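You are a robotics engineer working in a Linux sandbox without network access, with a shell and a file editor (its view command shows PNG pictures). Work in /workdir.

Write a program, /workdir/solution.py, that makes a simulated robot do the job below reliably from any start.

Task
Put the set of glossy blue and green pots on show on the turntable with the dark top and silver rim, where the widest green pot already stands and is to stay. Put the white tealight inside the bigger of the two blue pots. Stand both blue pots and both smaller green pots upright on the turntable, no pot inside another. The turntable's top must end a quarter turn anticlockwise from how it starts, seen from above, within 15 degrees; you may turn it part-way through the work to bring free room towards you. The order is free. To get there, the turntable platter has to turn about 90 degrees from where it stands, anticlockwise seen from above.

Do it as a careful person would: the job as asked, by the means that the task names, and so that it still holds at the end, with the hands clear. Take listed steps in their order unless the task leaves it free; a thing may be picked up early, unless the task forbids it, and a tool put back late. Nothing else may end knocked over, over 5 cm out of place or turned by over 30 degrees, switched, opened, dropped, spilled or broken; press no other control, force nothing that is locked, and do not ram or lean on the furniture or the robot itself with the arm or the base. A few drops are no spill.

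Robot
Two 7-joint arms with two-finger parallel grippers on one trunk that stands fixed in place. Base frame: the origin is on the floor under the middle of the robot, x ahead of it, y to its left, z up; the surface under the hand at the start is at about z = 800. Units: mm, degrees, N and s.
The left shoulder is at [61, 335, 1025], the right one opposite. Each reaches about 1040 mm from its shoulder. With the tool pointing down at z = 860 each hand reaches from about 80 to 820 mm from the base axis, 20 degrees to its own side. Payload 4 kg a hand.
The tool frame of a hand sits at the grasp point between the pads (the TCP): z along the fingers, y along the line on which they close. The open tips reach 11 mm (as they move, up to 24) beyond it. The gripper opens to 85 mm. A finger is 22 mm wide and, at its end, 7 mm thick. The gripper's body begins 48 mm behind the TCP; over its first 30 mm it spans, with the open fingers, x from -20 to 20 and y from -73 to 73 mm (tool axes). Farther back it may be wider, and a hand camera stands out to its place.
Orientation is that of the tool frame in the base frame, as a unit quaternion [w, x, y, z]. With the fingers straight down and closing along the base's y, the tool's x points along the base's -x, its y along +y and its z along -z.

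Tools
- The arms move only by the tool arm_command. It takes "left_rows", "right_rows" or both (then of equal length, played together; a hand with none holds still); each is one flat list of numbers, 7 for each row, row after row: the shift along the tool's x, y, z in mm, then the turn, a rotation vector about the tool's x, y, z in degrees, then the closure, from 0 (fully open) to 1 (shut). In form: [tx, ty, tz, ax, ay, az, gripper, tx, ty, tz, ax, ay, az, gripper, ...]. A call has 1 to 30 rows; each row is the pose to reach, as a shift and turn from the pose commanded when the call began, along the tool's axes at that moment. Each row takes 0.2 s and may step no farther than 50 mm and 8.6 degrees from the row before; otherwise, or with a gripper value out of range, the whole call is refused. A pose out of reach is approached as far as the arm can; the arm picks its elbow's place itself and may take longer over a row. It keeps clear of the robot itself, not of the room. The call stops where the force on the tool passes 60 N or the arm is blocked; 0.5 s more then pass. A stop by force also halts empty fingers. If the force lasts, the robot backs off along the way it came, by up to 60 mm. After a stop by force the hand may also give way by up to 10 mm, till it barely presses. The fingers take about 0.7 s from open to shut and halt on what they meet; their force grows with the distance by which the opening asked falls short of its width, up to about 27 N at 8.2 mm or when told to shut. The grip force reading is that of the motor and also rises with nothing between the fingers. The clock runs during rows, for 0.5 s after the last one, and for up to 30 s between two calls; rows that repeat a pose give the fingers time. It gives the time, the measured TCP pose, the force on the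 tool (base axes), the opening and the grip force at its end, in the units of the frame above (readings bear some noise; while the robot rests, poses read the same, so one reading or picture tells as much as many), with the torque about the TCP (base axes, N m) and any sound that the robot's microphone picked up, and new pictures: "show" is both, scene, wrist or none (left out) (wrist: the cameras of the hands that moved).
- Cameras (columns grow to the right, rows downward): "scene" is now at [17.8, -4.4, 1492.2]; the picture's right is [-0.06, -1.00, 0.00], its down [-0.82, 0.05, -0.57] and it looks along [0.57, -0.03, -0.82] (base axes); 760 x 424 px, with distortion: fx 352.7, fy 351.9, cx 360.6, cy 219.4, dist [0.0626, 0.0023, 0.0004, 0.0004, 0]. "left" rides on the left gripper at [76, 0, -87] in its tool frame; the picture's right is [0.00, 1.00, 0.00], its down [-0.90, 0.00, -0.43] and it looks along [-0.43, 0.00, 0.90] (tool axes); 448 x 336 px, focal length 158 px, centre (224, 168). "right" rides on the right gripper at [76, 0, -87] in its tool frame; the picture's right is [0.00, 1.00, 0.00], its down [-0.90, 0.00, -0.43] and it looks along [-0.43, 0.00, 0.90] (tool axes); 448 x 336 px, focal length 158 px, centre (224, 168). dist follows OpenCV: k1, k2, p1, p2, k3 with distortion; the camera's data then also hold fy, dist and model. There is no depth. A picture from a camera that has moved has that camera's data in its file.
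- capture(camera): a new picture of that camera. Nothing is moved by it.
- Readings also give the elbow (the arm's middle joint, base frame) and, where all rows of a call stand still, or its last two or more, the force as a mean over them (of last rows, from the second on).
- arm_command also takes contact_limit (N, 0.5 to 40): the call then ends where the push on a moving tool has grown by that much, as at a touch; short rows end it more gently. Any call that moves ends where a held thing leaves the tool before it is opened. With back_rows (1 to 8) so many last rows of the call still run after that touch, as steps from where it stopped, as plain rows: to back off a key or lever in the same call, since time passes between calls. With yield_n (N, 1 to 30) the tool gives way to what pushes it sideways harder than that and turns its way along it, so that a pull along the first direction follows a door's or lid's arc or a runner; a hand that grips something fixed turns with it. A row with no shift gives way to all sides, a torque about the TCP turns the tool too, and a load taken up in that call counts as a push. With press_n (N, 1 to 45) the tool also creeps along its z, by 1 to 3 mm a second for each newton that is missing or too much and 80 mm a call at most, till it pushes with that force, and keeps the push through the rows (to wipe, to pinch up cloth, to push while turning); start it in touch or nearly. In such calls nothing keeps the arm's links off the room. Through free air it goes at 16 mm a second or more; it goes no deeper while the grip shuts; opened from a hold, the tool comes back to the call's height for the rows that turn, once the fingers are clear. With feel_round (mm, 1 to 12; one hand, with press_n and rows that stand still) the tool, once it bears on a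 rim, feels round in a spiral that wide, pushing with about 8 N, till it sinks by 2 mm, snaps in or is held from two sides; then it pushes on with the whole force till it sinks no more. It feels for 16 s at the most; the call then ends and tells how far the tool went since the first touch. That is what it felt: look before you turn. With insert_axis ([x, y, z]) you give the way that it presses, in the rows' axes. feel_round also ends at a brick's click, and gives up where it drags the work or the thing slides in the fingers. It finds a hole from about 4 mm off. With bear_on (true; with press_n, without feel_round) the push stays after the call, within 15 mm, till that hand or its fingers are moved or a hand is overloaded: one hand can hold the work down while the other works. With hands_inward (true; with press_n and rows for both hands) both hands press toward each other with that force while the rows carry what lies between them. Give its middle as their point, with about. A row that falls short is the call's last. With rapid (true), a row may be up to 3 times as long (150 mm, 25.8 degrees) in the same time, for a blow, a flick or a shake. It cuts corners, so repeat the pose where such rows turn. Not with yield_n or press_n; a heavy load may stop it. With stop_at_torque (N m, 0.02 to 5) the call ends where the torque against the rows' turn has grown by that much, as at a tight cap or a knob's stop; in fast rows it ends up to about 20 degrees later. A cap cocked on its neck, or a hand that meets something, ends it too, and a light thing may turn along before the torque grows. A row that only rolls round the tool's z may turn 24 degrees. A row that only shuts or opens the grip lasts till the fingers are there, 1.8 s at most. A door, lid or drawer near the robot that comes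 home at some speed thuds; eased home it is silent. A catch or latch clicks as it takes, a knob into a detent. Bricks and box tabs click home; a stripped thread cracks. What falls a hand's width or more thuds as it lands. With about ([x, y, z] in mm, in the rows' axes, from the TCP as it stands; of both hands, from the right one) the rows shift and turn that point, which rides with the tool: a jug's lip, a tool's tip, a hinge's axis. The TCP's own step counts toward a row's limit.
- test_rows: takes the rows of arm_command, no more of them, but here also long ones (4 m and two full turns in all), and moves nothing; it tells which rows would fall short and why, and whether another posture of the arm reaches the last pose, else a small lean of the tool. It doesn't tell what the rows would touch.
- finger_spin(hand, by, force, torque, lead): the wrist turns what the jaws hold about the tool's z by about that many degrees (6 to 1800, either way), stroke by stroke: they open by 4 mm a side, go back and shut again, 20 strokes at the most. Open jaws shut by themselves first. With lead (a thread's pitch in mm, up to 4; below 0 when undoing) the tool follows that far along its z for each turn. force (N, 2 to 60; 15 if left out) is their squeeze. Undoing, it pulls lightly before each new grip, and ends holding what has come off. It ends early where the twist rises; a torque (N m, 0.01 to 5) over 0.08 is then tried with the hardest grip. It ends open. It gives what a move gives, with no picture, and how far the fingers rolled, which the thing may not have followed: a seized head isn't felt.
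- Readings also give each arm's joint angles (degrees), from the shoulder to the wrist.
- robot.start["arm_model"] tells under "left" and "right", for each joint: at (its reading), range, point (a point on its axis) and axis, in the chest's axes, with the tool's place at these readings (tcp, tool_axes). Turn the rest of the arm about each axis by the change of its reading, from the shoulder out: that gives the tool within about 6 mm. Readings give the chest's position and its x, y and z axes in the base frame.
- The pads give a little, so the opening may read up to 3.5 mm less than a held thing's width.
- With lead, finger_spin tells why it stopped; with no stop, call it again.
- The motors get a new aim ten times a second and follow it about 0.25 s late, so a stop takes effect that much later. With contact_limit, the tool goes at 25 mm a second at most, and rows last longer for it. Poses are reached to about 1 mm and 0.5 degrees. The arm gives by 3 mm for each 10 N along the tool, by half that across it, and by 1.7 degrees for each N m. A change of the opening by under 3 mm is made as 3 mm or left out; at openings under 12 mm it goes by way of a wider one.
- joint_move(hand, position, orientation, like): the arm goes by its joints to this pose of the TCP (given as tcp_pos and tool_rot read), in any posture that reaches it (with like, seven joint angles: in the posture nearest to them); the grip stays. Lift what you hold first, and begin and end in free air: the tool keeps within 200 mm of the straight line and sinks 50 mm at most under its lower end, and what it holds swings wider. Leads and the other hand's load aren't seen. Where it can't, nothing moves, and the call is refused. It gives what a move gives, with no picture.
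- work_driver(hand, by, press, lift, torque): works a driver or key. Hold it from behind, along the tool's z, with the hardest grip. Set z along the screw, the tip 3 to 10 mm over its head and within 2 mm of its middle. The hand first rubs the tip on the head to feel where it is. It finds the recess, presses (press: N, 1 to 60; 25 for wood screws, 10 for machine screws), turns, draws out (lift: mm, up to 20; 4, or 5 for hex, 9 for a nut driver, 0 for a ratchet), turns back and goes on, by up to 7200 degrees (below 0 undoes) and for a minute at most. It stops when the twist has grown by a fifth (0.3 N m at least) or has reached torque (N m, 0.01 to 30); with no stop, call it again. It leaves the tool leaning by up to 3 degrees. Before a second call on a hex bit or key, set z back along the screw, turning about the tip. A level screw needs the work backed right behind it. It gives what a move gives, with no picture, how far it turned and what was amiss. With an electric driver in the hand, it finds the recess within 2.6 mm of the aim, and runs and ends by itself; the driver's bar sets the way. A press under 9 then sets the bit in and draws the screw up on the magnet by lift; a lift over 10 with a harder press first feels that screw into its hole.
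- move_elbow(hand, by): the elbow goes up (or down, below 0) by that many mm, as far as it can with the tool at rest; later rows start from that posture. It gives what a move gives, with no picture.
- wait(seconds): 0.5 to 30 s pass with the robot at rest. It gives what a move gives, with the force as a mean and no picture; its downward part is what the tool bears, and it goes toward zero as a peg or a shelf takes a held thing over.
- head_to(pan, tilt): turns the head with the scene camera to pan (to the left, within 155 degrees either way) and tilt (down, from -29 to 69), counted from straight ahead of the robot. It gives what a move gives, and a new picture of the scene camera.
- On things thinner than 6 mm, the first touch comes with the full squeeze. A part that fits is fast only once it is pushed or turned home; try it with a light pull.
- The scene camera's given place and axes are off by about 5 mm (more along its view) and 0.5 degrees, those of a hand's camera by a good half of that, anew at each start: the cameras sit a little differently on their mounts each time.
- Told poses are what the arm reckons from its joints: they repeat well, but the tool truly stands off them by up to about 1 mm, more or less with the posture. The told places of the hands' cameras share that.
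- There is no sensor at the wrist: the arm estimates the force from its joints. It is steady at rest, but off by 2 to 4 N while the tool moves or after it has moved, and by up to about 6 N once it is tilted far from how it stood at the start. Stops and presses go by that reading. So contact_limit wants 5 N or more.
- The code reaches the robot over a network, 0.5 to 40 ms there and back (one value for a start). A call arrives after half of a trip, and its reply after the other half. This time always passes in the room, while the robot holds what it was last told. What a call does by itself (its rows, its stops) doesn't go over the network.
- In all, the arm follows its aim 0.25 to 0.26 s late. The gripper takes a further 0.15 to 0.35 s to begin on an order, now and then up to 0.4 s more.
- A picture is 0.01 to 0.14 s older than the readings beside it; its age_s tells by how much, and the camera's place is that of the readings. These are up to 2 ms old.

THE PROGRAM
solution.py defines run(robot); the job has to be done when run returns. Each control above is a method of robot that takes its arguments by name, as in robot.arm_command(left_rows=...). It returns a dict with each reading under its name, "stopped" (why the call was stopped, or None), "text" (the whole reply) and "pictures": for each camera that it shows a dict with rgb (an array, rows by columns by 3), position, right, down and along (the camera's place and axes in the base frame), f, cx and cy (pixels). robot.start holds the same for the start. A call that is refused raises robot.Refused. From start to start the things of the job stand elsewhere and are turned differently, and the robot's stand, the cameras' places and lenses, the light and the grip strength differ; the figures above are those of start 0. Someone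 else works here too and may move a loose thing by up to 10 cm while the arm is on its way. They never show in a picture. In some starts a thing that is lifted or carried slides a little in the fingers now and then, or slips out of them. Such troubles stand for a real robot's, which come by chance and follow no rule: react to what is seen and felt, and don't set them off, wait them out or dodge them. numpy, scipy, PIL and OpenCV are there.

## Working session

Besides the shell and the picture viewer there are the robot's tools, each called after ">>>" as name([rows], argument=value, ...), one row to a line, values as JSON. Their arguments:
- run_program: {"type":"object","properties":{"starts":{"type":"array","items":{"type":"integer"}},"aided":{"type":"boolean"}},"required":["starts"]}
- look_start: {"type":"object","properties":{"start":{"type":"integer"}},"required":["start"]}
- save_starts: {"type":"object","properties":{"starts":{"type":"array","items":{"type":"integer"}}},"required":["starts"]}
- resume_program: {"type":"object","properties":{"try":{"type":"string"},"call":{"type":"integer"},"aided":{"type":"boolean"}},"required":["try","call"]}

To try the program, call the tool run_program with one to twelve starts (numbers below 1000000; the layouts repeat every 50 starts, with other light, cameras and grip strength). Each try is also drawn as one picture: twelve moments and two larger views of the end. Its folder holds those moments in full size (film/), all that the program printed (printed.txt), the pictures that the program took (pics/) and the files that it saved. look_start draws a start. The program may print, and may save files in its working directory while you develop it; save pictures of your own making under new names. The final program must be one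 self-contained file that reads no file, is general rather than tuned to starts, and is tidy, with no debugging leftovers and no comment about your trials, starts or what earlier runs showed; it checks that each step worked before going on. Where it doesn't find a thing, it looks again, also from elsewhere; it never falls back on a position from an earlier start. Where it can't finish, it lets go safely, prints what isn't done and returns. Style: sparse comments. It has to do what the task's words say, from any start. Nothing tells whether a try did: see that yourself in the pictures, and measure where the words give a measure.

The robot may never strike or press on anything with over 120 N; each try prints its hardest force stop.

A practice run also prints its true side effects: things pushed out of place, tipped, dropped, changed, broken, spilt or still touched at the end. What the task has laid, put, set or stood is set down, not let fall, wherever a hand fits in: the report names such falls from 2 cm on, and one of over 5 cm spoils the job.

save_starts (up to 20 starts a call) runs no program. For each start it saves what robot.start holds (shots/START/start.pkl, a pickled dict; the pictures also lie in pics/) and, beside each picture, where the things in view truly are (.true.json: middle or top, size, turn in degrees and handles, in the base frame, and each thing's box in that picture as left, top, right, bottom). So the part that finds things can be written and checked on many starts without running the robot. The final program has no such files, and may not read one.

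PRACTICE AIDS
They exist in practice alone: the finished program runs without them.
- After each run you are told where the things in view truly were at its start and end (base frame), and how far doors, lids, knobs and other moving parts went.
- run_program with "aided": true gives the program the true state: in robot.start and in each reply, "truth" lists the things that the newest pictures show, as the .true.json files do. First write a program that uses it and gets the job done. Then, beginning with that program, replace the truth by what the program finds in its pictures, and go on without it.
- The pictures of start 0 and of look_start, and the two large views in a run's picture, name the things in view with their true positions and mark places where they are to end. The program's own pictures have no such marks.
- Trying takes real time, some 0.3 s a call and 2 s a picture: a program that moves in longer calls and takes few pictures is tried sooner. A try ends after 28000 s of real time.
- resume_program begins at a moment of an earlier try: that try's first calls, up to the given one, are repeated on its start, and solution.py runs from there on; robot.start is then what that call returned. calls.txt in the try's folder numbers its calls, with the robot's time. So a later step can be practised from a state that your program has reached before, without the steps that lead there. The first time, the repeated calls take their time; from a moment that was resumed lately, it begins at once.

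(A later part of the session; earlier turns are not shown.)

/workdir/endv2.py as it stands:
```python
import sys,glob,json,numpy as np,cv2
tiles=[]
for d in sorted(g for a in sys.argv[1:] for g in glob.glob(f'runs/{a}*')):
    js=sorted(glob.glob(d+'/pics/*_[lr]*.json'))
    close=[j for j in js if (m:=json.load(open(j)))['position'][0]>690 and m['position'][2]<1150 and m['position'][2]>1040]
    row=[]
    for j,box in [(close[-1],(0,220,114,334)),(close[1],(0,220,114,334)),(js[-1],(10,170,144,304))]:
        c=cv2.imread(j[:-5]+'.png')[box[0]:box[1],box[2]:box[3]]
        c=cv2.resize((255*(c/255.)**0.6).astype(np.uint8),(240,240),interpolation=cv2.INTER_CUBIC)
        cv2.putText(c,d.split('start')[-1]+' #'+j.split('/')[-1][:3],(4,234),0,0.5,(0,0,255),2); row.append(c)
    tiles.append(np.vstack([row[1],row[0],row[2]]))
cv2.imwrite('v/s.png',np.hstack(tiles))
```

View /workdir/v/s.png

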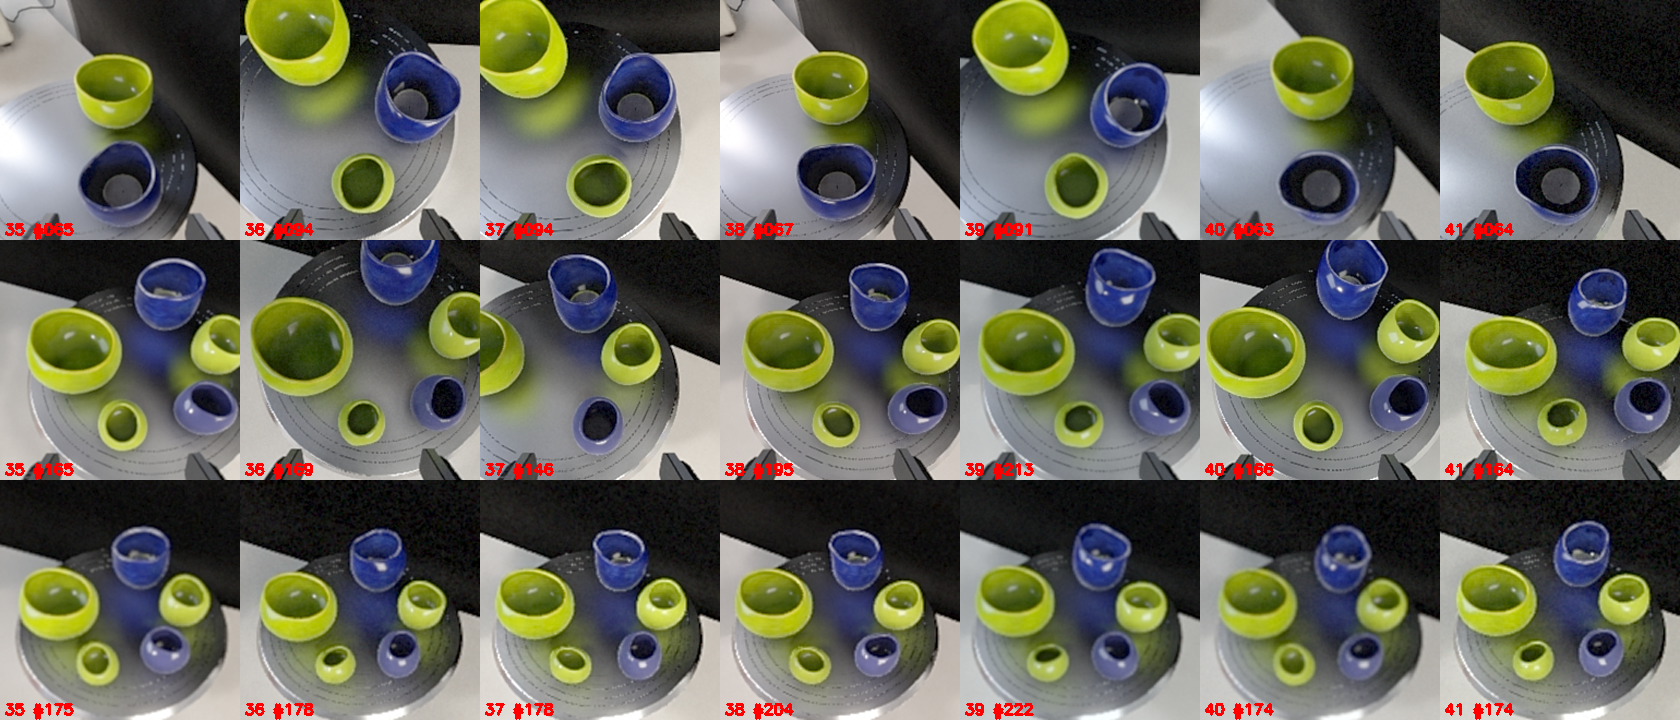

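>>> run_program(starts=[42,43,44,45,46,47,48,49])

```text
start 42: the program ran to its end; ended at 310 s after 164 calls; force stops 0; side effects: none; picture: runs/027_start42/film.png
truly, at the start (base frame, mm): tealight middle [336.0, -539.0, 808.0], turned -87.0 degrees; large round pot middle [187.0, -186.0, 827.0], turned -159.0 degrees; top of the turntable top [780.0, 0.0, 925.0], turned -90.0 degrees; small round pot middle [370.0, -5.0, 821.0], turned 98.0 degrees; small round pot middle [273.0, 238.0, 821.0], turned 110.0 degrees; turntable platter middle [780.0, 0.0, 919.0], turned to -0.0 degrees (shut 0.0, open 90.0); slant-mouthed pot middle [351.0, -244.0, 818.0], turned -174.0 degrees; wooden rib middle [480.0, 108.0, 803.0], turned -20.0 degrees; rolling pin middle [435.0, -340.0, 828.0], turned -90.0 degrees; cut-out clay disc middle [530.0, -330.0, 809.0], turned -90.0 degrees; scrap dish middle [550.0, -330.0, 818.0], turned -90.0 degrees; cut-out clay disc middle [550.0, -310.0, 809.0], turned -90.0 degrees; cut-out clay disc middle [550.0, -350.0, 809.0], turned -90.0 degrees; cut-out clay disc middle [570.0, -330.0, 809.0], turned -90.0 degrees; drill clutch ring middle [563.0, 409.0, 958.0], turned to 320.4 degrees (shut 0.0, open 320.0)
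truly, at the end (base frame, mm): tealight middle [867.0, 7.0, 938.0], turned 175.0 degrees; large round pot middle [867.0, 8.0, 952.0], turned 175.0 degrees; top of the turntable top [780.0, 0.0, 925.0], turned 1.0 degrees; small round pot middle [825.0, -74.0, 946.0], turned -146.0 degrees; small round pot middle [741.0, -78.0, 946.0], turned 54.0 degrees; turntable platter middle [780.0, 0.0, 919.0], turned to 91.4 degrees (shut 0.0, open 90.0); slant-mouthed pot middle [693.0, -8.0, 943.0], turned -116.0 degrees; wheel speed dial middle [420.0, 622.0, 854.0], turned to 0.0 degrees (shut 0.0, open 240.0); water bowl middle [270.0, 680.0, 831.0], turned -90.0 degrees; bisque test tile middle [420.0, -620.0, 804.0], turned -90.0 degrees; plain leather-hard cup middle [650.0, 710.0, 997.0], turned -90.0 degrees; drill clutch ring middle [563.0, 409.0, 958.0], turned to 320.4 degrees (shut 0.0, open 320.0); water spray bottle trigger middle [380.0, -951.0, 980.0], turned to -0.0 degrees (shut 0.0, open 20.0); bisque test tile middle [420.0, -720.0, 804.0], turned -90.0 degrees; liner brush middle [283.0, -760.0, 805.0], turned -89.0 degrees; round brush middle [316.0, -760.0, 805.0], turned -86.0 degrees
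truly, parts that move: turntable platter turns from 0 (shut) to 90 (open) degrees: -0 at the start, -0 to 91.4 on the way, 91.4 at the end; drill clutch ring turns from 0 (shut) to 320 (open) degrees: 320.4 at the start, 320.4 to 320.4 on the way, 320.4 at the end; wheel speed dial turns from 0 (shut) to 240 (open) degrees: 0 at the start, 0 to 0 on the way, 0 at the end; drill trigger slides from 0 (shut) to 8 (open) mm: -0 at the start, -0 to -0 on the way, -0 at the end; drill chuck with its bit turns from 0 (shut) to 90 (open) degrees: 0 at the start, 0 to 0 on the way, 0 at the end; wheel head turns from 0 (shut) to 90 (open) degrees: -0 at the start, -0 to -0 on the way, -0 at the end; water spray bottle trigger turns from 0 (shut) to 20 (open) degrees: -0 at the start, -0 to -0 on the way, -0 at the end; wheel direction switch slides from 0 (shut) to 12 (open) mm: -0 at the start, -0 to -0 on the way, -0 at the end
Done; the platter has turned 92 degrees.

start 43: the program ran to its end; ended at 271 s after 145 calls; force stops 0; side effects: none; picture: runs/027_start43/film.png
truly, at the start (base frame, mm): tealight middle [356.0, -411.0, 808.0], turned -168.0 degrees; large round pot middle [312.0, -271.0, 827.0], turned 165.0 degrees; top of the turntable top [880.0, -50.0, 925.0], turned -90.0 degrees; small round pot middle [425.0, -219.0, 821.0], turned 119.0 degrees; small round pot middle [282.0, 106.0, 821.0], turned 70.0 degrees; turntable platter middle [880.0, -50.0, 919.0], turned to -0.0 degrees (shut 0.0, open 90.0); slant-mouthed pot middle [429.0, -484.0, 818.0], turned -70.0 degrees; wooden rib middle [580.0, -15.0, 803.0], turned -20.0 degrees; drill clutch ring middle [663.0, 358.0, 958.0], turned to 320.4 degrees (shut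 0.0, open 320.0); drill trigger middle [637.0, 354.0, 915.0], slid to -0.0 (shut 0.0, open 8.0); cordless drill middle [608.0, 349.0, 893.0], turned 10.0 degrees; drill chuck with its bit middle [700.0, 365.0, 958.0], turned to 0.0 degrees (shut 0.0, open 90.0); rolling pin middle [535.0, -390.0, 828.0], turned -90.0 degrees
truly, at the end (base frame, mm): tealight middle [971.0, -49.0, 938.0], turned -115.0 degrees; large round pot middle [969.0, -49.0, 952.0], turned 155.0 degrees; top of the turntable top [880.0, -50.0, 925.0], turned -2.0 degrees; small round pot middle [923.0, -128.0, 946.0], turned -94.0 degrees; small round pot middle [833.0, -128.0, 946.0], turned -27.0 degrees; turntable platter middle [880.0, -50.0, 919.0], turned to 88.4 degrees (shut 0.0, open 90.0); slant-mouthed pot middle [795.0, -54.0, 943.0], turned -102.0 degrees; water bowl middle [370.0, 630.0, 831.0], turned -90.0 degrees; wheel speed dial middle [520.0, 572.0, 854.0], turned to 0.0 degrees (shut 0.0, open 240.0); wheel direction switch middle [521.0, 738.0, 850.0], slid to -0.0 (shut 0.0, open 12.0); sponge middle [320.0, 790.0, 816.0]; wheel power switch middle [521.0, 775.0, 850.0], slid to -0.0 (shut 0.0, open 12.0); bisque test tile middle [520.0, -670.0, 804.0], turned -90.0 degrees; stirring stick middle [300.0, -810.0, 802.0], turned -92.0 degrees; liner brush middle [383.0, -810.0, 805.0], turned -89.0 degrees; mop brush middle [350.0, -810.0, 805.0], turned -92.0 degrees
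truly, parts that move: turntable platter turns from 0 (shut) to 90 (open) degrees: -0 at the start, -0.5 to 88.5 on the way, 88.4 at the end; drill clutch ring turns from 0 (shut) to 320 (open) degrees: 320.4 at the start, 320.4 to 320.4 on the way, 320.4 at the end; drill trigger slides from 0 (shut) to 8 (open) mm: -0 at the start, -0 to -0 on the way, -0 at the end; drill chuck with its bit turns from 0 (shut) to 90 (open) degrees: 0 at the start, 0 to 0 on the way, 0 at the end; wheel speed dial turns from 0 (shut) to 240 (open) degrees: 0 at the start, 0 to 0 on the way, 0 at the end; wheel direction switch slides from 0 (shut) to 12 (open) mm: -0 at the start, -0 to -0 on the way, -0 at the end; wheel power switch slides from 0 (shut) to 12 (open) mm: -0 at the start, -0 to -0 on the way, -0 at the end; drill direction selector slides from -4 (shut) to 4 (open) mm: 4 at the start, 4 to 4 on the way, 4 at the end
Done; the platter has turned 90 degrees.

start 44: the program ran to its end; ended at 317 s after 187 calls; force stops 0; side effects: none; picture: runs/027_start44/film.png
truly, at the start (base frame, mm): tealight middle [341.0, -451.0, 808.0], turned -99.0 degrees; large round pot middle [389.0, -297.0, 827.0], turned 14.0 degrees; top of the turntable top [880.0, 0.0, 925.0], turned -90.0 degrees; small round pot middle [398.0, 237.0, 821.0], turned -105.0 degrees; small round pot middle [309.0, 328.0, 821.0], turned -22.0 degrees; turntable platter middle [880.0, 0.0, 919.0], turned to -0.0 degrees (shut 0.0, open 90.0); slant-mouthed pot middle [334.0, 15.0, 818.0], turned 84.0 degrees; wooden rib middle [580.0, 192.0, 803.0], turned -20.0 degrees; rolling pin middle [535.0, -340.0, 828.0], turned -90.0 degrees; cordless drill middle [608.0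, 399.0, 893.0], turned 10.0 degrees; cut-out clay disc middle [630.0, -330.0, 809.0], turned -90.0 degrees; drill clutch ring middle [663.0, 408.0, 958.0], turned to 320.4 degrees (shut 0.0, open 320.0); cut-out clay disc middle [650.0, -310.0, 809.0], turned -90.0 degrees; scrap dish middle [650.0, -330.0, 818.0], turned -90.0 degrees; cut-out clay disc middle [650.0, -350.0, 809.0], turned -90.0 degrees; cut-out clay disc middle [670.0, -330.0, 809.0], turned -90.0 degrees
truly, at the end (base frame, mm): tealight middle [965.0, 4.0, 938.0], turned 42.0 degrees; large round pot middle [964.0, 5.0, 952.0], turned 148.0 degrees; top of the turntable top [880.0, 0.0, 925.0], turned -1.0 degrees; small round pot middle [921.0, -75.0, 946.0], turned -44.0 degrees; small round pot middle [836.0, -75.0, 946.0], turned -94.0 degrees; turntable platter middle [880.0, 0.0, 919.0], turned to 89.2 degrees (shut 0.0, open 90.0); slant-mouthed pot middle [794.0, -2.0, 943.0], turned -19.0 degrees; water bowl middle [370.0, 680.0, 831.0], turned -90.0 degrees; wheel speed dial middle [520.0, 622.0, 854.0], turned to 0.0 degrees (shut 0.0, open 240.0); stirring stick middle [300.0, -760.0, 802.0], turned -92.0 degrees; liner brush middle [383.0, -760.0, 805.0], turned -89.0 degrees; mop brush middle [350.0, -760.0, 805.0], turned -92.0 degrees; round brush middle [416.0, -760.0, 805.0], turned -86.0 degrees; wheel direction switch middle [521.0, 788.0, 850.0], slid to -0.0 (shut 0.0, open 12.0); bisque test tile middle [520.0, -620.0, 804.0], turned -90.0 degrees; water spray bottle trigger middle [479.0, -951.0, 980.0], turned to -0.0 degrees (shut 0.0, open 20.0)
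truly, parts that move: turntable platter turns from 0 (shut) to 90 (open) degrees: -0 at the start, -0.7 to 89.3 on the way, 89.2 at the end; drill clutch ring turns from 0 (shut) to 320 (open) degrees: 320.4 at the start, 320.4 to 320.4 on the way, 320.4 at the end; wheel speed dial turns from 0 (shut) to 240 (open) degrees: 0 at the start, 0 to 0 on the way, 0 at the end; wheel direction switch slides from 0 (shut) to 12 (open) mm: -0 at the start, -0 to -0 on the way, -0 at the end; water spray bottle trigger turns from 0 (shut) to 20 (open) degrees: -0 at the start, -0 to -0 on the way, -0 at the end; drill chuck with its bit turns from 0 (shut) to 90 (open) degrees: 0 at the start, 0 to 0 on the way, 0 at the end; drill direction selector slides from -4 (shut) to 4 (open) mm: 4 at the start, 4 to 4 on the way, 4 at the end; wheel power switch slides from 0 (shut) to 12 (open) mm: -0 at the start, -0 to -0 on the way, -0 at the end
Looking again: the tealight has been moved.
Looking again: stopped in row 3 (right hand): the held thing left the tool; the commanded pose is now the measured one.
Done; the platter has turned 91 degrees.

start 45: the program ran to its end; ended at 276 s after 147 calls; force stops 0; side effects: none; picture: runs/027_start45/film.png
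truly, at the start (base frame, mm): tealight middle [337.0, -373.0, 808.0], turned -133.0 degrees; large round pot middle [285.0, -246.0, 827.0], turned -29.0 degrees; top of the turntable top [780.0, 0.0, 925.0], turned -90.0 degrees; small round pot middle [296.0, 169.0, 821.0], turned -65.0 degrees; small round pot middle [231.0, 362.0, 821.0], turned 21.0 degrees; turntable platter middle [780.0, 0.0, 919.0], turned to -0.0 degrees (shut 0.0, open 90.0); slant-mouthed pot middle [224.0, -62.0, 818.0], turned 104.0 degrees; rolling pin middle [435.0, -340.0, 828.0], turned -90.0 degrees; drill clutch ring middle [563.0, 408.0, 958.0], turned to 320.4 degrees (shut 0.0, open 320.0); cordless drill middle [508.0, 399.0, 893.0], turned 10.0 degrees; drill chuck with its bit middle [600.0, 415.0, 958.0], turned to 0.0 degrees (shut 0.0, open 90.0); wooden rib middle [399.0, 223.0, 803.0], turned -20.0 degrees; cut-out clay disc middle [530.0, -330.0, 809.0], turned -90.0 degrees; cut-out clay disc middle [550.0, -310.0, 809.0], turned -90.0 degrees; scrap dish middle [550.0, -330.0, 818.0], turned -90.0 degrees; cut-out clay disc middle [550.0, -350.0, 809.0], turned -90.0 degrees
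truly, at the end (base frame, mm): tealight middle [868.0, 10.0, 938.0], turned 55.0 degrees; large round pot middle [869.0, 10.0, 952.0], turned 123.0 degrees; top of the turntable top [780.0, 0.0, 925.0], turned 1.0 degrees; small round pot middle [821.0, -74.0, 946.0], turned -37.0 degrees; small round pot middle [740.0, -78.0, 946.0], turned -55.0 degrees; turntable platter middle [780.0, 0.0, 919.0], turned to 90.5 degrees (shut 0.0, open 90.0); slant-mouthed pot middle [694.0, -8.0, 943.0], turned -44.0 degrees; wheel speed dial middle [420.0, 622.0, 854.0], turned to 0.0 degrees (shut 0.0, open 240.0); water bowl middle [270.0, 680.0, 831.0], turned -90.0 degrees; wheel direction switch middle [421.0, 788.0, 850.0], slid to -0.0 (shut 0.0, open 12.0); bisque test tile middle [420.0, -620.0, 804.0], turned -90.0 degrees; plain leather-hard cup middle [650.0, 710.0, 997.0], turned -90.0 degrees; drill clutch ring middle [563.0, 408.0, 958.0], turned to 320.4 degrees (shut 0.0, open 320.0); water spray bottle trigger middle [379.0, -951.0, 980.0], turned to -0.0 degrees (shut 0.0, open 20.0); bisque test tile middle [420.0, -720.0, 804.0], turned -90.0 degrees; wheel power switch middle [421.0, 825.0, 850.0], slid to -0.0 (shut 0.0, open 12.0)
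truly, parts that move: turntable platter turns from 0 (shut) to 90 (open) degrees: -0 at the start, -0.4 to 90.8 on the way, 90.5 at the end; drill clutch ring turns from 0 (shut) to 320 (open) degrees: 320.4 at the start, 320.4 to 320.4 on the way, 320.4 at the end; drill chuck with its bit turns from 0 (shut) to 90 (open) degrees: 0 at the start, 0 to 0 on the way, 0 at the end; wheel speed dial turns from 0 (shut) to 240 (open) degrees: 0 at the start, 0 to 0 on the way, 0 at the end; wheel direction switch slides from 0 (shut) to 12 (open) mm: -0 at the start, -0 to -0 on the way, -0 at the end; wheel power switch slides from 0 (shut) to 12 (open) mm: -0 at the start, -0 to -0 on the way, -0 at the end; water spray bottle trigger turns from 0 (shut) to 20 (open) degrees: -0 at the start, -0 to -0 on the way, -0 at the end; drill direction selector slides from -4 (shut) to 4 (open) mm: 4 at the start, 4 to 4 on the way, 4 at the end
Done; the platter has turned 92 degrees.

start 46: the program ran to its end; ended at 288 s after 163 calls; force stops 0; side effects: none; picture: runs/027_start46/film.png
truly, at the start (base frame, mm): tealight middle [251.0, -387.0, 808.0], turned 167.0 degrees; large round pot middle [231.0, -293.0, 827.0], turned -39.0 degrees; top of the turntable top [780.0, -50.0, 925.0], turned -90.0 degrees; small round pot middle [335.0, 44.0, 821.0], turned 51.0 degrees; small round pot middle [312.0, 190.0, 821.0], turned 178.0 degrees; turntable platter middle [780.0, -50.0, 919.0], turned to -0.0 degrees (shut 0.0, open 90.0); slant-mouthed pot middle [265.0, -101.0, 818.0], turned 13.0 degrees; wooden rib middle [480.0, 122.0, 803.0], turned -20.0 degrees; rolling pin middle [435.0, -390.0, 828.0], turned -90.0 degrees; drill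 clutch ring middle [563.0, 359.0, 958.0], turned to 320.4 degrees (shut 0.0, open 320.0); drill trigger middle [537.0, 354.0, 915.0], slid to -0.0 (shut 0.0, open 8.0); drill chuck with its bit middle [600.0, 365.0, 958.0], turned to 0.0 degrees (shut 0.0, open 90.0); cordless drill middle [508.0, 349.0, 893.0], turned 10.0 degrees; cut-out clay disc middle [530.0, -380.0, 809.0], turned -90.0 degrees; cut-out clay disc middle [550.0, -360.0, 809.0], turned -90.0 degrees; scrap dish middle [550.0, -380.0, 818.0], turned -90.0 degrees
truly, at the end (base frame, mm): large round pot middle [863.0, -44.0, 952.0], turned -9.0 degrees; top of the turntable top [780.0, -50.0, 925.0], turned -2.0 degrees; small round pot middle [817.0, -127.0, 946.0], turned 27.0 degrees; small round pot middle [735.0, -124.0, 946.0], turned 124.0 degrees; turntable platter middle [780.0, -50.0, 919.0], turned to 87.8 degrees (shut 0.0, open 90.0); slant-mouthed pot middle [692.0, -50.0, 943.0], turned -128.0 degrees; wheel speed dial middle [420.0, 572.0, 854.0], turned to 0.0 degrees (shut 0.0, open 240.0); water bowl middle [270.0, 630.0, 831.0], turned -90.0 degrees; plain leather-hard cup middle [650.0, 660.0, 997.0], turned -90.0 degrees; bisque test tile middle [420.0, -670.0, 804.0], turned -90.0 degrees; wheel head middle [650.0, 660.0, 946.0], turned to -0.0 degrees (shut 0.0, open 90.0); bisque test tile middle [420.0, -770.0, 804.0], turned -90.0 degrees; drill clutch ring middle [563.0, 359.0, 958.0], turned to 320.4 degrees (shut 0.0, open 320.0); liner brush middle [283.0, -810.0, 805.0], turned -89.0 degrees; round brush middle [316.0, -810.0, 805.0], turned -86.0 degrees; rolling pin middle [435.0, -390.0, 828.0], turned -90.0 degrees
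truly, parts that move: turntable platter turns from 0 (shut) to 90 (open) degrees: -0 at the start, -0.2 to 88.2 on the way, 87.8 at the end; drill clutch ring turns from 0 (shut) to 320 (open) degrees: 320.4 at the start, 320.4 to 320.4 on the way, 320.4 at the end; drill trigger slides from 0 (shut) to 8 (open) mm: -0 at the start, -0 to -0 on the way, -0 at the end; drill chuck with its bit turns from 0 (shut) to 90 (open) degrees: 0 at the start, 0 to 0 on the way, 0 at the end; wheel speed dial turns from 0 (shut) to 240 (open) degrees: 0 at the start, 0 to 0 on the way, 0 at the end; wheel head turns from 0 (shut) to 90 (open) degrees: -0 at the start, -0 to -0 on the way, -0 at the end; wheel direction switch slides from 0 (shut) to 12 (open) mm: -0 at the start, -0 to -0 on the way, -0 at the end; wheel power switch slides from 0 (shut) to 12 (open) mm: -0 at the start, -0 to -0 on the way, -0 at the end
Done; the platter has turned 89 degrees.

start 47: the program ran to its end; ended at 258 s after 146 calls; force stops 0; side effects: none; picture: runs/027_start47/film.png
truly, at the start (base frame, mm): tealight middle [460.0, -410.0, 808.0], turned 142.0 degrees; large round pot middle [297.0, -250.0, 827.0], turned -95.0 degrees; top of the turntable top [880.0, 0.0, 925.0], turned -90.0 degrees; small round pot middle [346.0, 59.0, 821.0], turned 174.0 degrees; small round pot middle [430.0, 353.0, 821.0], turned -49.0 degrees; turntable platter middle [880.0, 0.0, 919.0], turned to -0.0 degrees (shut 0.0, open 90.0); slant-mouthed pot middle [456.0, -14.0, 818.0], turned -19.0 degrees; wooden rib middle [580.0, 182.0, 803.0], turned -20.0 degrees; rolling pin middle [535.0, -340.0, 828.0], turned -90.0 degrees; drill clutch ring middle [663.0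, 408.0, 958.0], turned to 320.4 degrees (shut 0.0, open 320.0); cordless drill middle [608.0, 399.0, 893.0], turned 10.0 degrees; drill trigger middle [637.0, 404.0, 915.0], slid to -0.0 (shut 0.0, open 8.0); drill chuck with its bit middle [700.0, 415.0, 958.0], turned to 0.0 degrees (shut 0.0, open 90.0); cut-out clay disc middle [630.0, -330.0, 809.0], turned -90.0 degrees; cut-out clay disc middle [650.0, -310.0, 809.0], turned -90.0 degrees; scrap dish middle [650.0, -330.0, 818.0], turned -90.0 degrees
truly, at the end (base frame, mm): large round pot middle [966.0, 6.0, 952.0], turned -74.0 degrees; top of the turntable top [880.0, 0.0, 925.0], turned 0.0 degrees; small round pot middle [922.0, -74.0, 946.0], turned 154.0 degrees; small round pot middle [836.0, -79.0, 946.0], turned -93.0 degrees; turntable platter middle [880.0, 0.0, 919.0], turned to 89.6 degrees (shut 0.0, open 90.0); slant-mouthed pot middle [792.0, -4.0, 943.0], turned 2.0 degrees; water bowl middle [370.0, 680.0, 831.0], turned -90.0 degrees; wheel speed dial middle [520.0, 622.0, 854.0], turned to 0.0 degrees (shut 0.0, open 240.0); stirring stick middle [300.0, -760.0, 802.0], turned -92.0 degrees; liner brush middle [383.0, -760.0, 805.0], turned -89.0 degrees; mop brush middle [350.0, -760.0, 805.0], turned -92.0 degrees; round brush middle [416.0, -760.0, 805.0], turned -86.0 degrees; bisque test tile middle [520.0, -620.0, 804.0], turned -90.0 degrees; water spray bottle trigger middle [479.0, -951.0, 980.0], turned to -0.0 degrees (shut 0.0, open 20.0); bisque test tile middle [520.0, -720.0, 804.0], turned -90.0 degrees; drill clutch ring middle [663.0, 408.0, 958.0], turned to 320.4 degrees (shut 0.0, open 320.0)
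truly, parts that move: turntable platter turns from 0 (shut) to 90 (open) degrees: -0 at the start, -0 to 89.6 on the way, 89.6 at the end; drill clutch ring turns from 0 (shut) to 320 (open) degrees: 320.4 at the start, 320.4 to 320.4 on the way, 320.4 at the end; drill trigger slides from 0 (shut) to 8 (open) mm: -0 at the start, -0 to -0 on the way, -0 at the end; drill chuck with its bit turns from 0 (shut) to 90 (open) degrees: 0 at the start, 0 to 0 on the way, 0 at the end; wheel speed dial turns from 0 (shut) to 240 (open) degrees: 0 at the start, 0 to 0 on the way, 0 at the end; wheel direction switch slides from 0 (shut) to 12 (open) mm: -0 at the start, -0 to -0 on the way, -0 at the end; water spray bottle trigger turns from 0 (shut) to 20 (open) degrees: -0 at the start, -0 to -0 on the way, -0 at the end; drill direction selector slides from -4 (shut) to 4 (open) mm: 4 at the start, 4 to 4 on the way, 4 at the end
Done; the platter has turned 91 degrees.

start 48: the program ran to its end; ended at 291 s after 162 calls; force stops 0; side effects: none; picture: runs/027_start48/film.png
truly, at the start (base frame, mm): tealight middle [354.0, -267.0, 808.0], turned -132.0 degrees; large round pot middle [316.0, -89.0, 827.0], turned -42.0 degrees; top of the turntable top [830.0, 50.0, 925.0], turned -90.0 degrees; small round pot middle [264.0, 201.0, 821.0], turned -140.0 degrees; small round pot middle [325.0, 509.0, 821.0], turned -107.0 degrees; turntable platter middle [830.0, 50.0, 919.0], turned to -0.0 degrees (shut 0.0, open 90.0); slant-mouthed pot middle [375.0, 108.0, 818.0], turned -21.0 degrees; wooden rib middle [451.0, 272.0, 803.0], turned -20.0 degrees; drill clutch ring middle [613.0, 458.0, 958.0], turned to 320.4 degrees (shut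 0.0, open 320.0); drill trigger middle [587.0, 454.0, 915.0], slid to -0.0 (shut 0.0, open 8.0); cordless drill middle [558.0, 449.0, 893.0], turned 10.0 degrees; drill chuck with its bit middle [650.0, 465.0, 958.0], turned to 0.0 degrees (shut 0.0, open 90.0); rolling pin middle [485.0, -290.0, 828.0], turned -90.0 degrees; cut-out clay disc middle [580.0, -280.0, 809.0], turned -90.0 degrees; cut-out clay disc middle [600.0, -260.0, 809.0], turned -90.0 degrees; scrap dish middle [600.0, -280.0, 818.0], turned -90.0 degrees
truly, at the end (base frame, mm): large round pot middle [918.0, 60.0, 952.0], turned -31.0 degrees; top of the turntable top [830.0, 50.0, 925.0], turned 0.0 degrees; small round pot middle [877.0, -25.0, 946.0], turned -147.0 degrees; small round pot middle [786.0, -31.0, 946.0], turned -162.0 degrees; turntable platter middle [830.0, 50.0, 919.0], turned to 90.3 degrees (shut 0.0, open 90.0); slant-mouthed pot middle [743.0, 43.0, 943.0], turned -127.0 degrees; wheel speed dial middle [470.0, 672.0, 854.0], turned to 0.0 degrees (shut 0.0, open 240.0); water spray bottle trigger middle [429.0, -901.0, 980.0], turned to -0.0 degrees (shut 0.0, open 20.0); water bowl middle [320.0, 730.0, 831.0], turned -90.0 degrees; liner brush middle [333.0, -710.0, 805.0], turned -89.0 degrees; mop brush middle [300.0, -710.0, 805.0], turned -92.0 degrees; round brush middle [366.0, -710.0, 805.0], turned -86.0 degrees; stirring stick middle [250.0, -710.0, 802.0], turned -92.0 degrees; drill clutch ring middle [613.0, 458.0, 958.0], turned to 320.4 degrees (shut 0.0, open 320.0); bisque test tile middle [470.0, -570.0, 804.0], turned -90.0 degrees; bisque test tile middle [470.0, -670.0, 804.0], turned -90.0 degrees
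truly, parts that move: turntable platter turns from 0 (shut) to 90 (open) degrees: -0 at the start, -1 to 90.3 on the way, 90.3 at the end; drill clutch ring turns from 0 (shut) to 320 (open) degrees: 320.4 at the start, 320.4 to 320.4 on the way, 320.4 at the end; drill trigger slides from 0 (shut) to 8 (open) mm: -0 at the start, -0 to -0 on the way, -0 at the end; drill chuck with its bit turns from 0 (shut) to 90 (open) degrees: 0 at the start, 0 to 0 on the way, 0 at the end; wheel speed dial turns from 0 (shut) to 240 (open) degrees: 0 at the start, 0 to 0 on the way, 0 at the end; wheel direction switch slides from 0 (shut) to 12 (open) mm: -0 at the start, -0 to -0 on the way, -0 at the end; wheel power switch slides from 0 (shut) to 12 (open) mm: -0 at the start, -0 to -0 on the way, -0 at the end; drill direction selector slides from -4 (shut) to 4 (open) mm: 4 at the start, 4 to 4 on the way, 4 at the end
Looking again: the small green pot has been moved.
Looking again: the small green pot has been moved.
Done; the platter has turned 92 degrees.

start 49: the program ran to its end; ended at 317 s after 184 calls; force stops 0; side effects: none; picture: runs/027_start49/film.png
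truly, at the start (base frame, mm): tealight middle [264.0, -341.0, 808.0], turned 92.0 degrees; large round pot middle [268.0, -159.0, 827.0], turned -89.0 degrees; top of the turntable top [830.0, 0.0, 925.0], turned -90.0 degrees; small round pot middle [439.0, -20.0, 821.0], turned 4.0 degrees; small round pot middle [444.0, 245.0, 821.0], turned 152.0 degrees; turntable platter middle [830.0, 0.0, 919.0], turned to -0.0 degrees (shut 0.0, open 90.0); slant-mouthed pot middle [237.0, -52.0, 818.0], turned 147.0 degrees; rolling pin middle [485.0, -340.0, 828.0], turned -90.0 degrees; cut-out clay disc middle [580.0, -330.0, 809.0], turned -90.0 degrees; cut-out clay disc middle [600.0, -310.0, 809.0], turned -90.0 degrees; scrap dish middle [600.0, -330.0, 818.0], turned -90.0 degrees; cut-out clay disc middle [600.0, -350.0, 809.0], turned -90.0 degrees; cut-out clay disc middle [620.0, -330.0, 809.0], turned -90.0 degrees; wooden rib middle [530.0, 77.0, 803.0], turned -20.0 degrees; drill clutch ring middle [613.0, 408.0, 958.0], turned to 320.4 degrees (shut 0.0, open 320.0)
truly, at the end (base frame, mm): large round pot middle [918.0, 2.0, 952.0], turned -82.0 degrees; top of the turntable top [830.0, 0.0, 925.0], turned -3.0 degrees; small round pot middle [870.0, -78.0, 946.0], turned 84.0 degrees; small round pot middle [786.0, -73.0, 946.0], turned 117.0 degrees; turntable platter middle [830.0, 0.0, 919.0], turned to 87.4 degrees (shut 0.0, open 90.0); slant-mouthed pot middle [743.0, 0.0, 943.0], turned 18.0 degrees; wheel speed dial middle [470.0, 622.0, 854.0], turned to 0.0 degrees (shut 0.0, open 240.0); water bowl middle [320.0, 680.0, 831.0], turned -90.0 degrees; wheel direction switch middle [471.0, 788.0, 850.0], slid to -0.0 (shut 0.0, open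 12.0); bisque test tile middle [470.0, -620.0, 804.0], turned -90.0 degrees; liner brush middle [333.0, -760.0, 805.0], turned -89.0 degrees; water spray bottle trigger middle [429.0, -951.0, 980.0], turned to -0.0 degrees (shut 0.0, open 20.0); mop brush middle [300.0, -760.0, 805.0], turned -92.0 degrees; round brush middle [366.0, -760.0, 805.0], turned -86.0 degrees; stirring stick middle [250.0, -760.0, 802.0], turned -92.0 degrees; bisque test tile middle [470.0, -720.0, 804.0], turned -90.0 degrees
truly, parts that move: turntable platter turns from 0 (shut) to 90 (open) degrees: -0 at the start, -0.3 to 87.4 on the way, 87.4 at the end; drill clutch ring turns from 0 (shut) to 320 (open) degrees: 320.4 at the start, 320.4 to 320.4 on the way, 320.4 at the end; wheel speed dial turns from 0 (shut) to 240 (open) degrees: 0 at the start, 0 to 0 on the way, 0 at the end; wheel direction switch slides from 0 (shut) to 12 (open) mm: -0 at the start, -0 to -0 on the way, -0 at the end; water spray bottle trigger turns from 0 (shut) to 20 (open) degrees: -0 at the start, -0 to -0 on the way, -0 at the end; drill chuck with its bit turns from 0 (shut) to 90 (open) degrees: 0 at the start, 0 to 0 on the way, 0 at the end; drill direction selector slides from -4 (shut) to 4 (open) mm: 4 at the start, 4 to 4 on the way, 4 at the end; wheel power switch slides from 0 (shut) to 12 (open) mm: -0 at the start, -0 to -0 on the way, -0 at the end
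Looking again: the middle green pot has been moved.
Done; the platter has turned 90 degrees.
```

```bash
cd /workdir && python3 endv2.py 027; cmp solution.py runs/027_start49/solution.py && cmp solution.py runs/025_start30/solution.py && echo same; grep -n '#' solution.py | grep -v -- '----'; grep -c 'held thing left' runs/02[567]_*/printed.txt | grep -v ':0'
```

```text
same
38:# The big pot's mouth is oval and off its middle: Fourier series of its shape.
254:# Edges of the open hand's left half in its own camera (tool frame), table on their left.
285:        # On the glossy turntable a pot differs from its mirror image only by the strength of its colour.
867:            effort += 0.05 * routes[:, load[0] + 1, 2]  # Carry low where there is room for it.
911:# Where each pot is to stand: degrees round the platter from the wide pot.
916:TEALIGHT_GRIP = 34.5  # A full grip would crush its thin cup.
1128:        # A pot that may be lying on its side fits the upright outline only roughly.
1296:        # The mouth leaves the fingers little room to open: if the tealight stays, try a little higher.
runs/025_start34/printed.txt:1
runs/026_start38/printed.txt:1
runs/026_start39/printed.txt:1
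runs/027_start44/printed.txt:1
```

View /workdir/v/s.png

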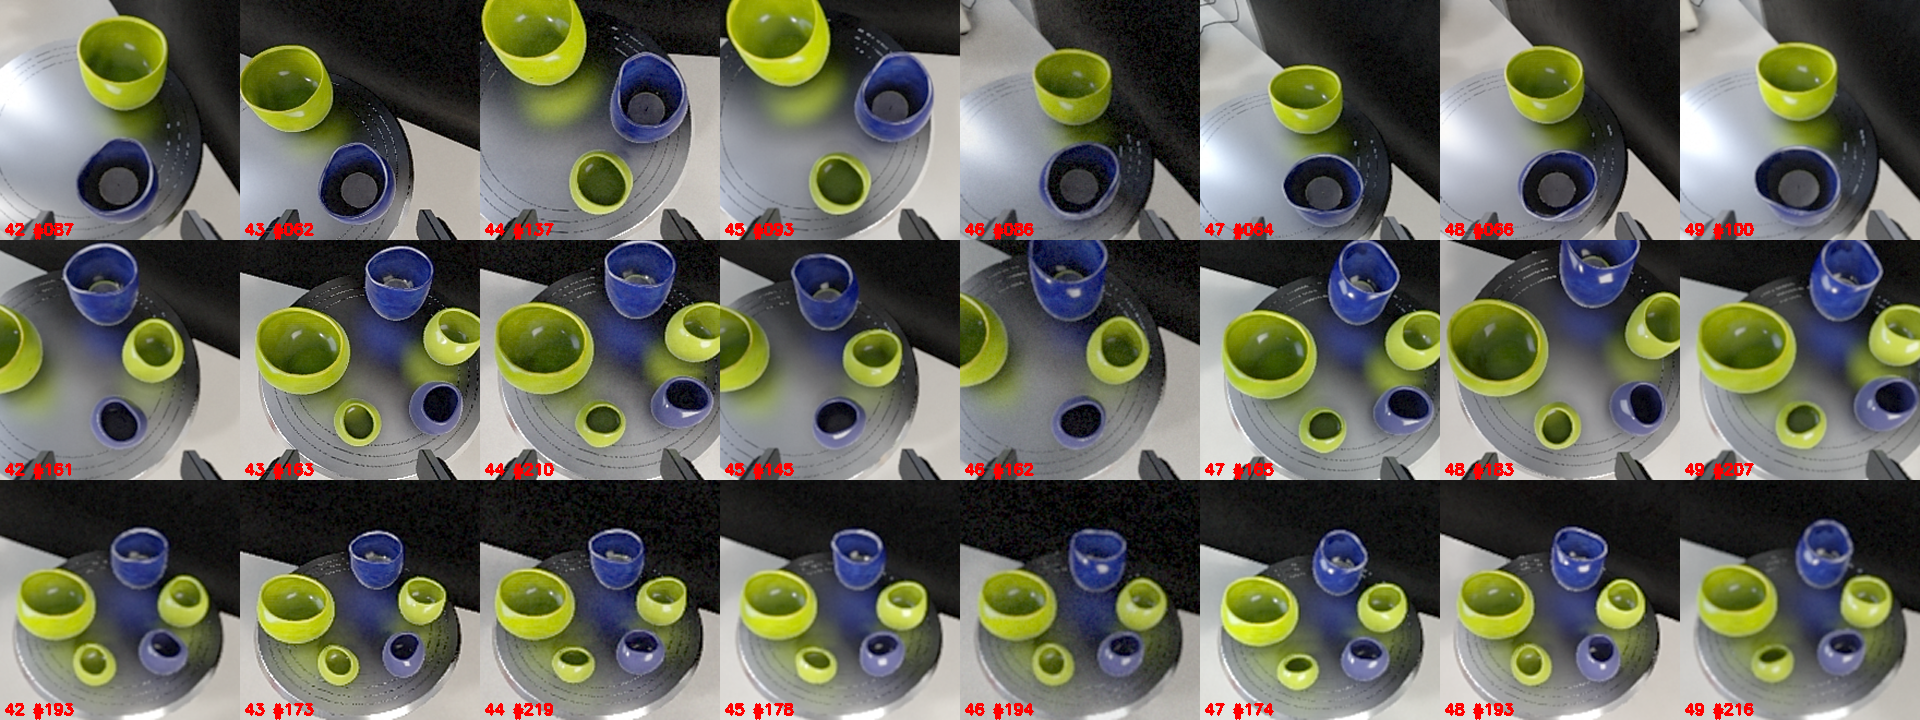

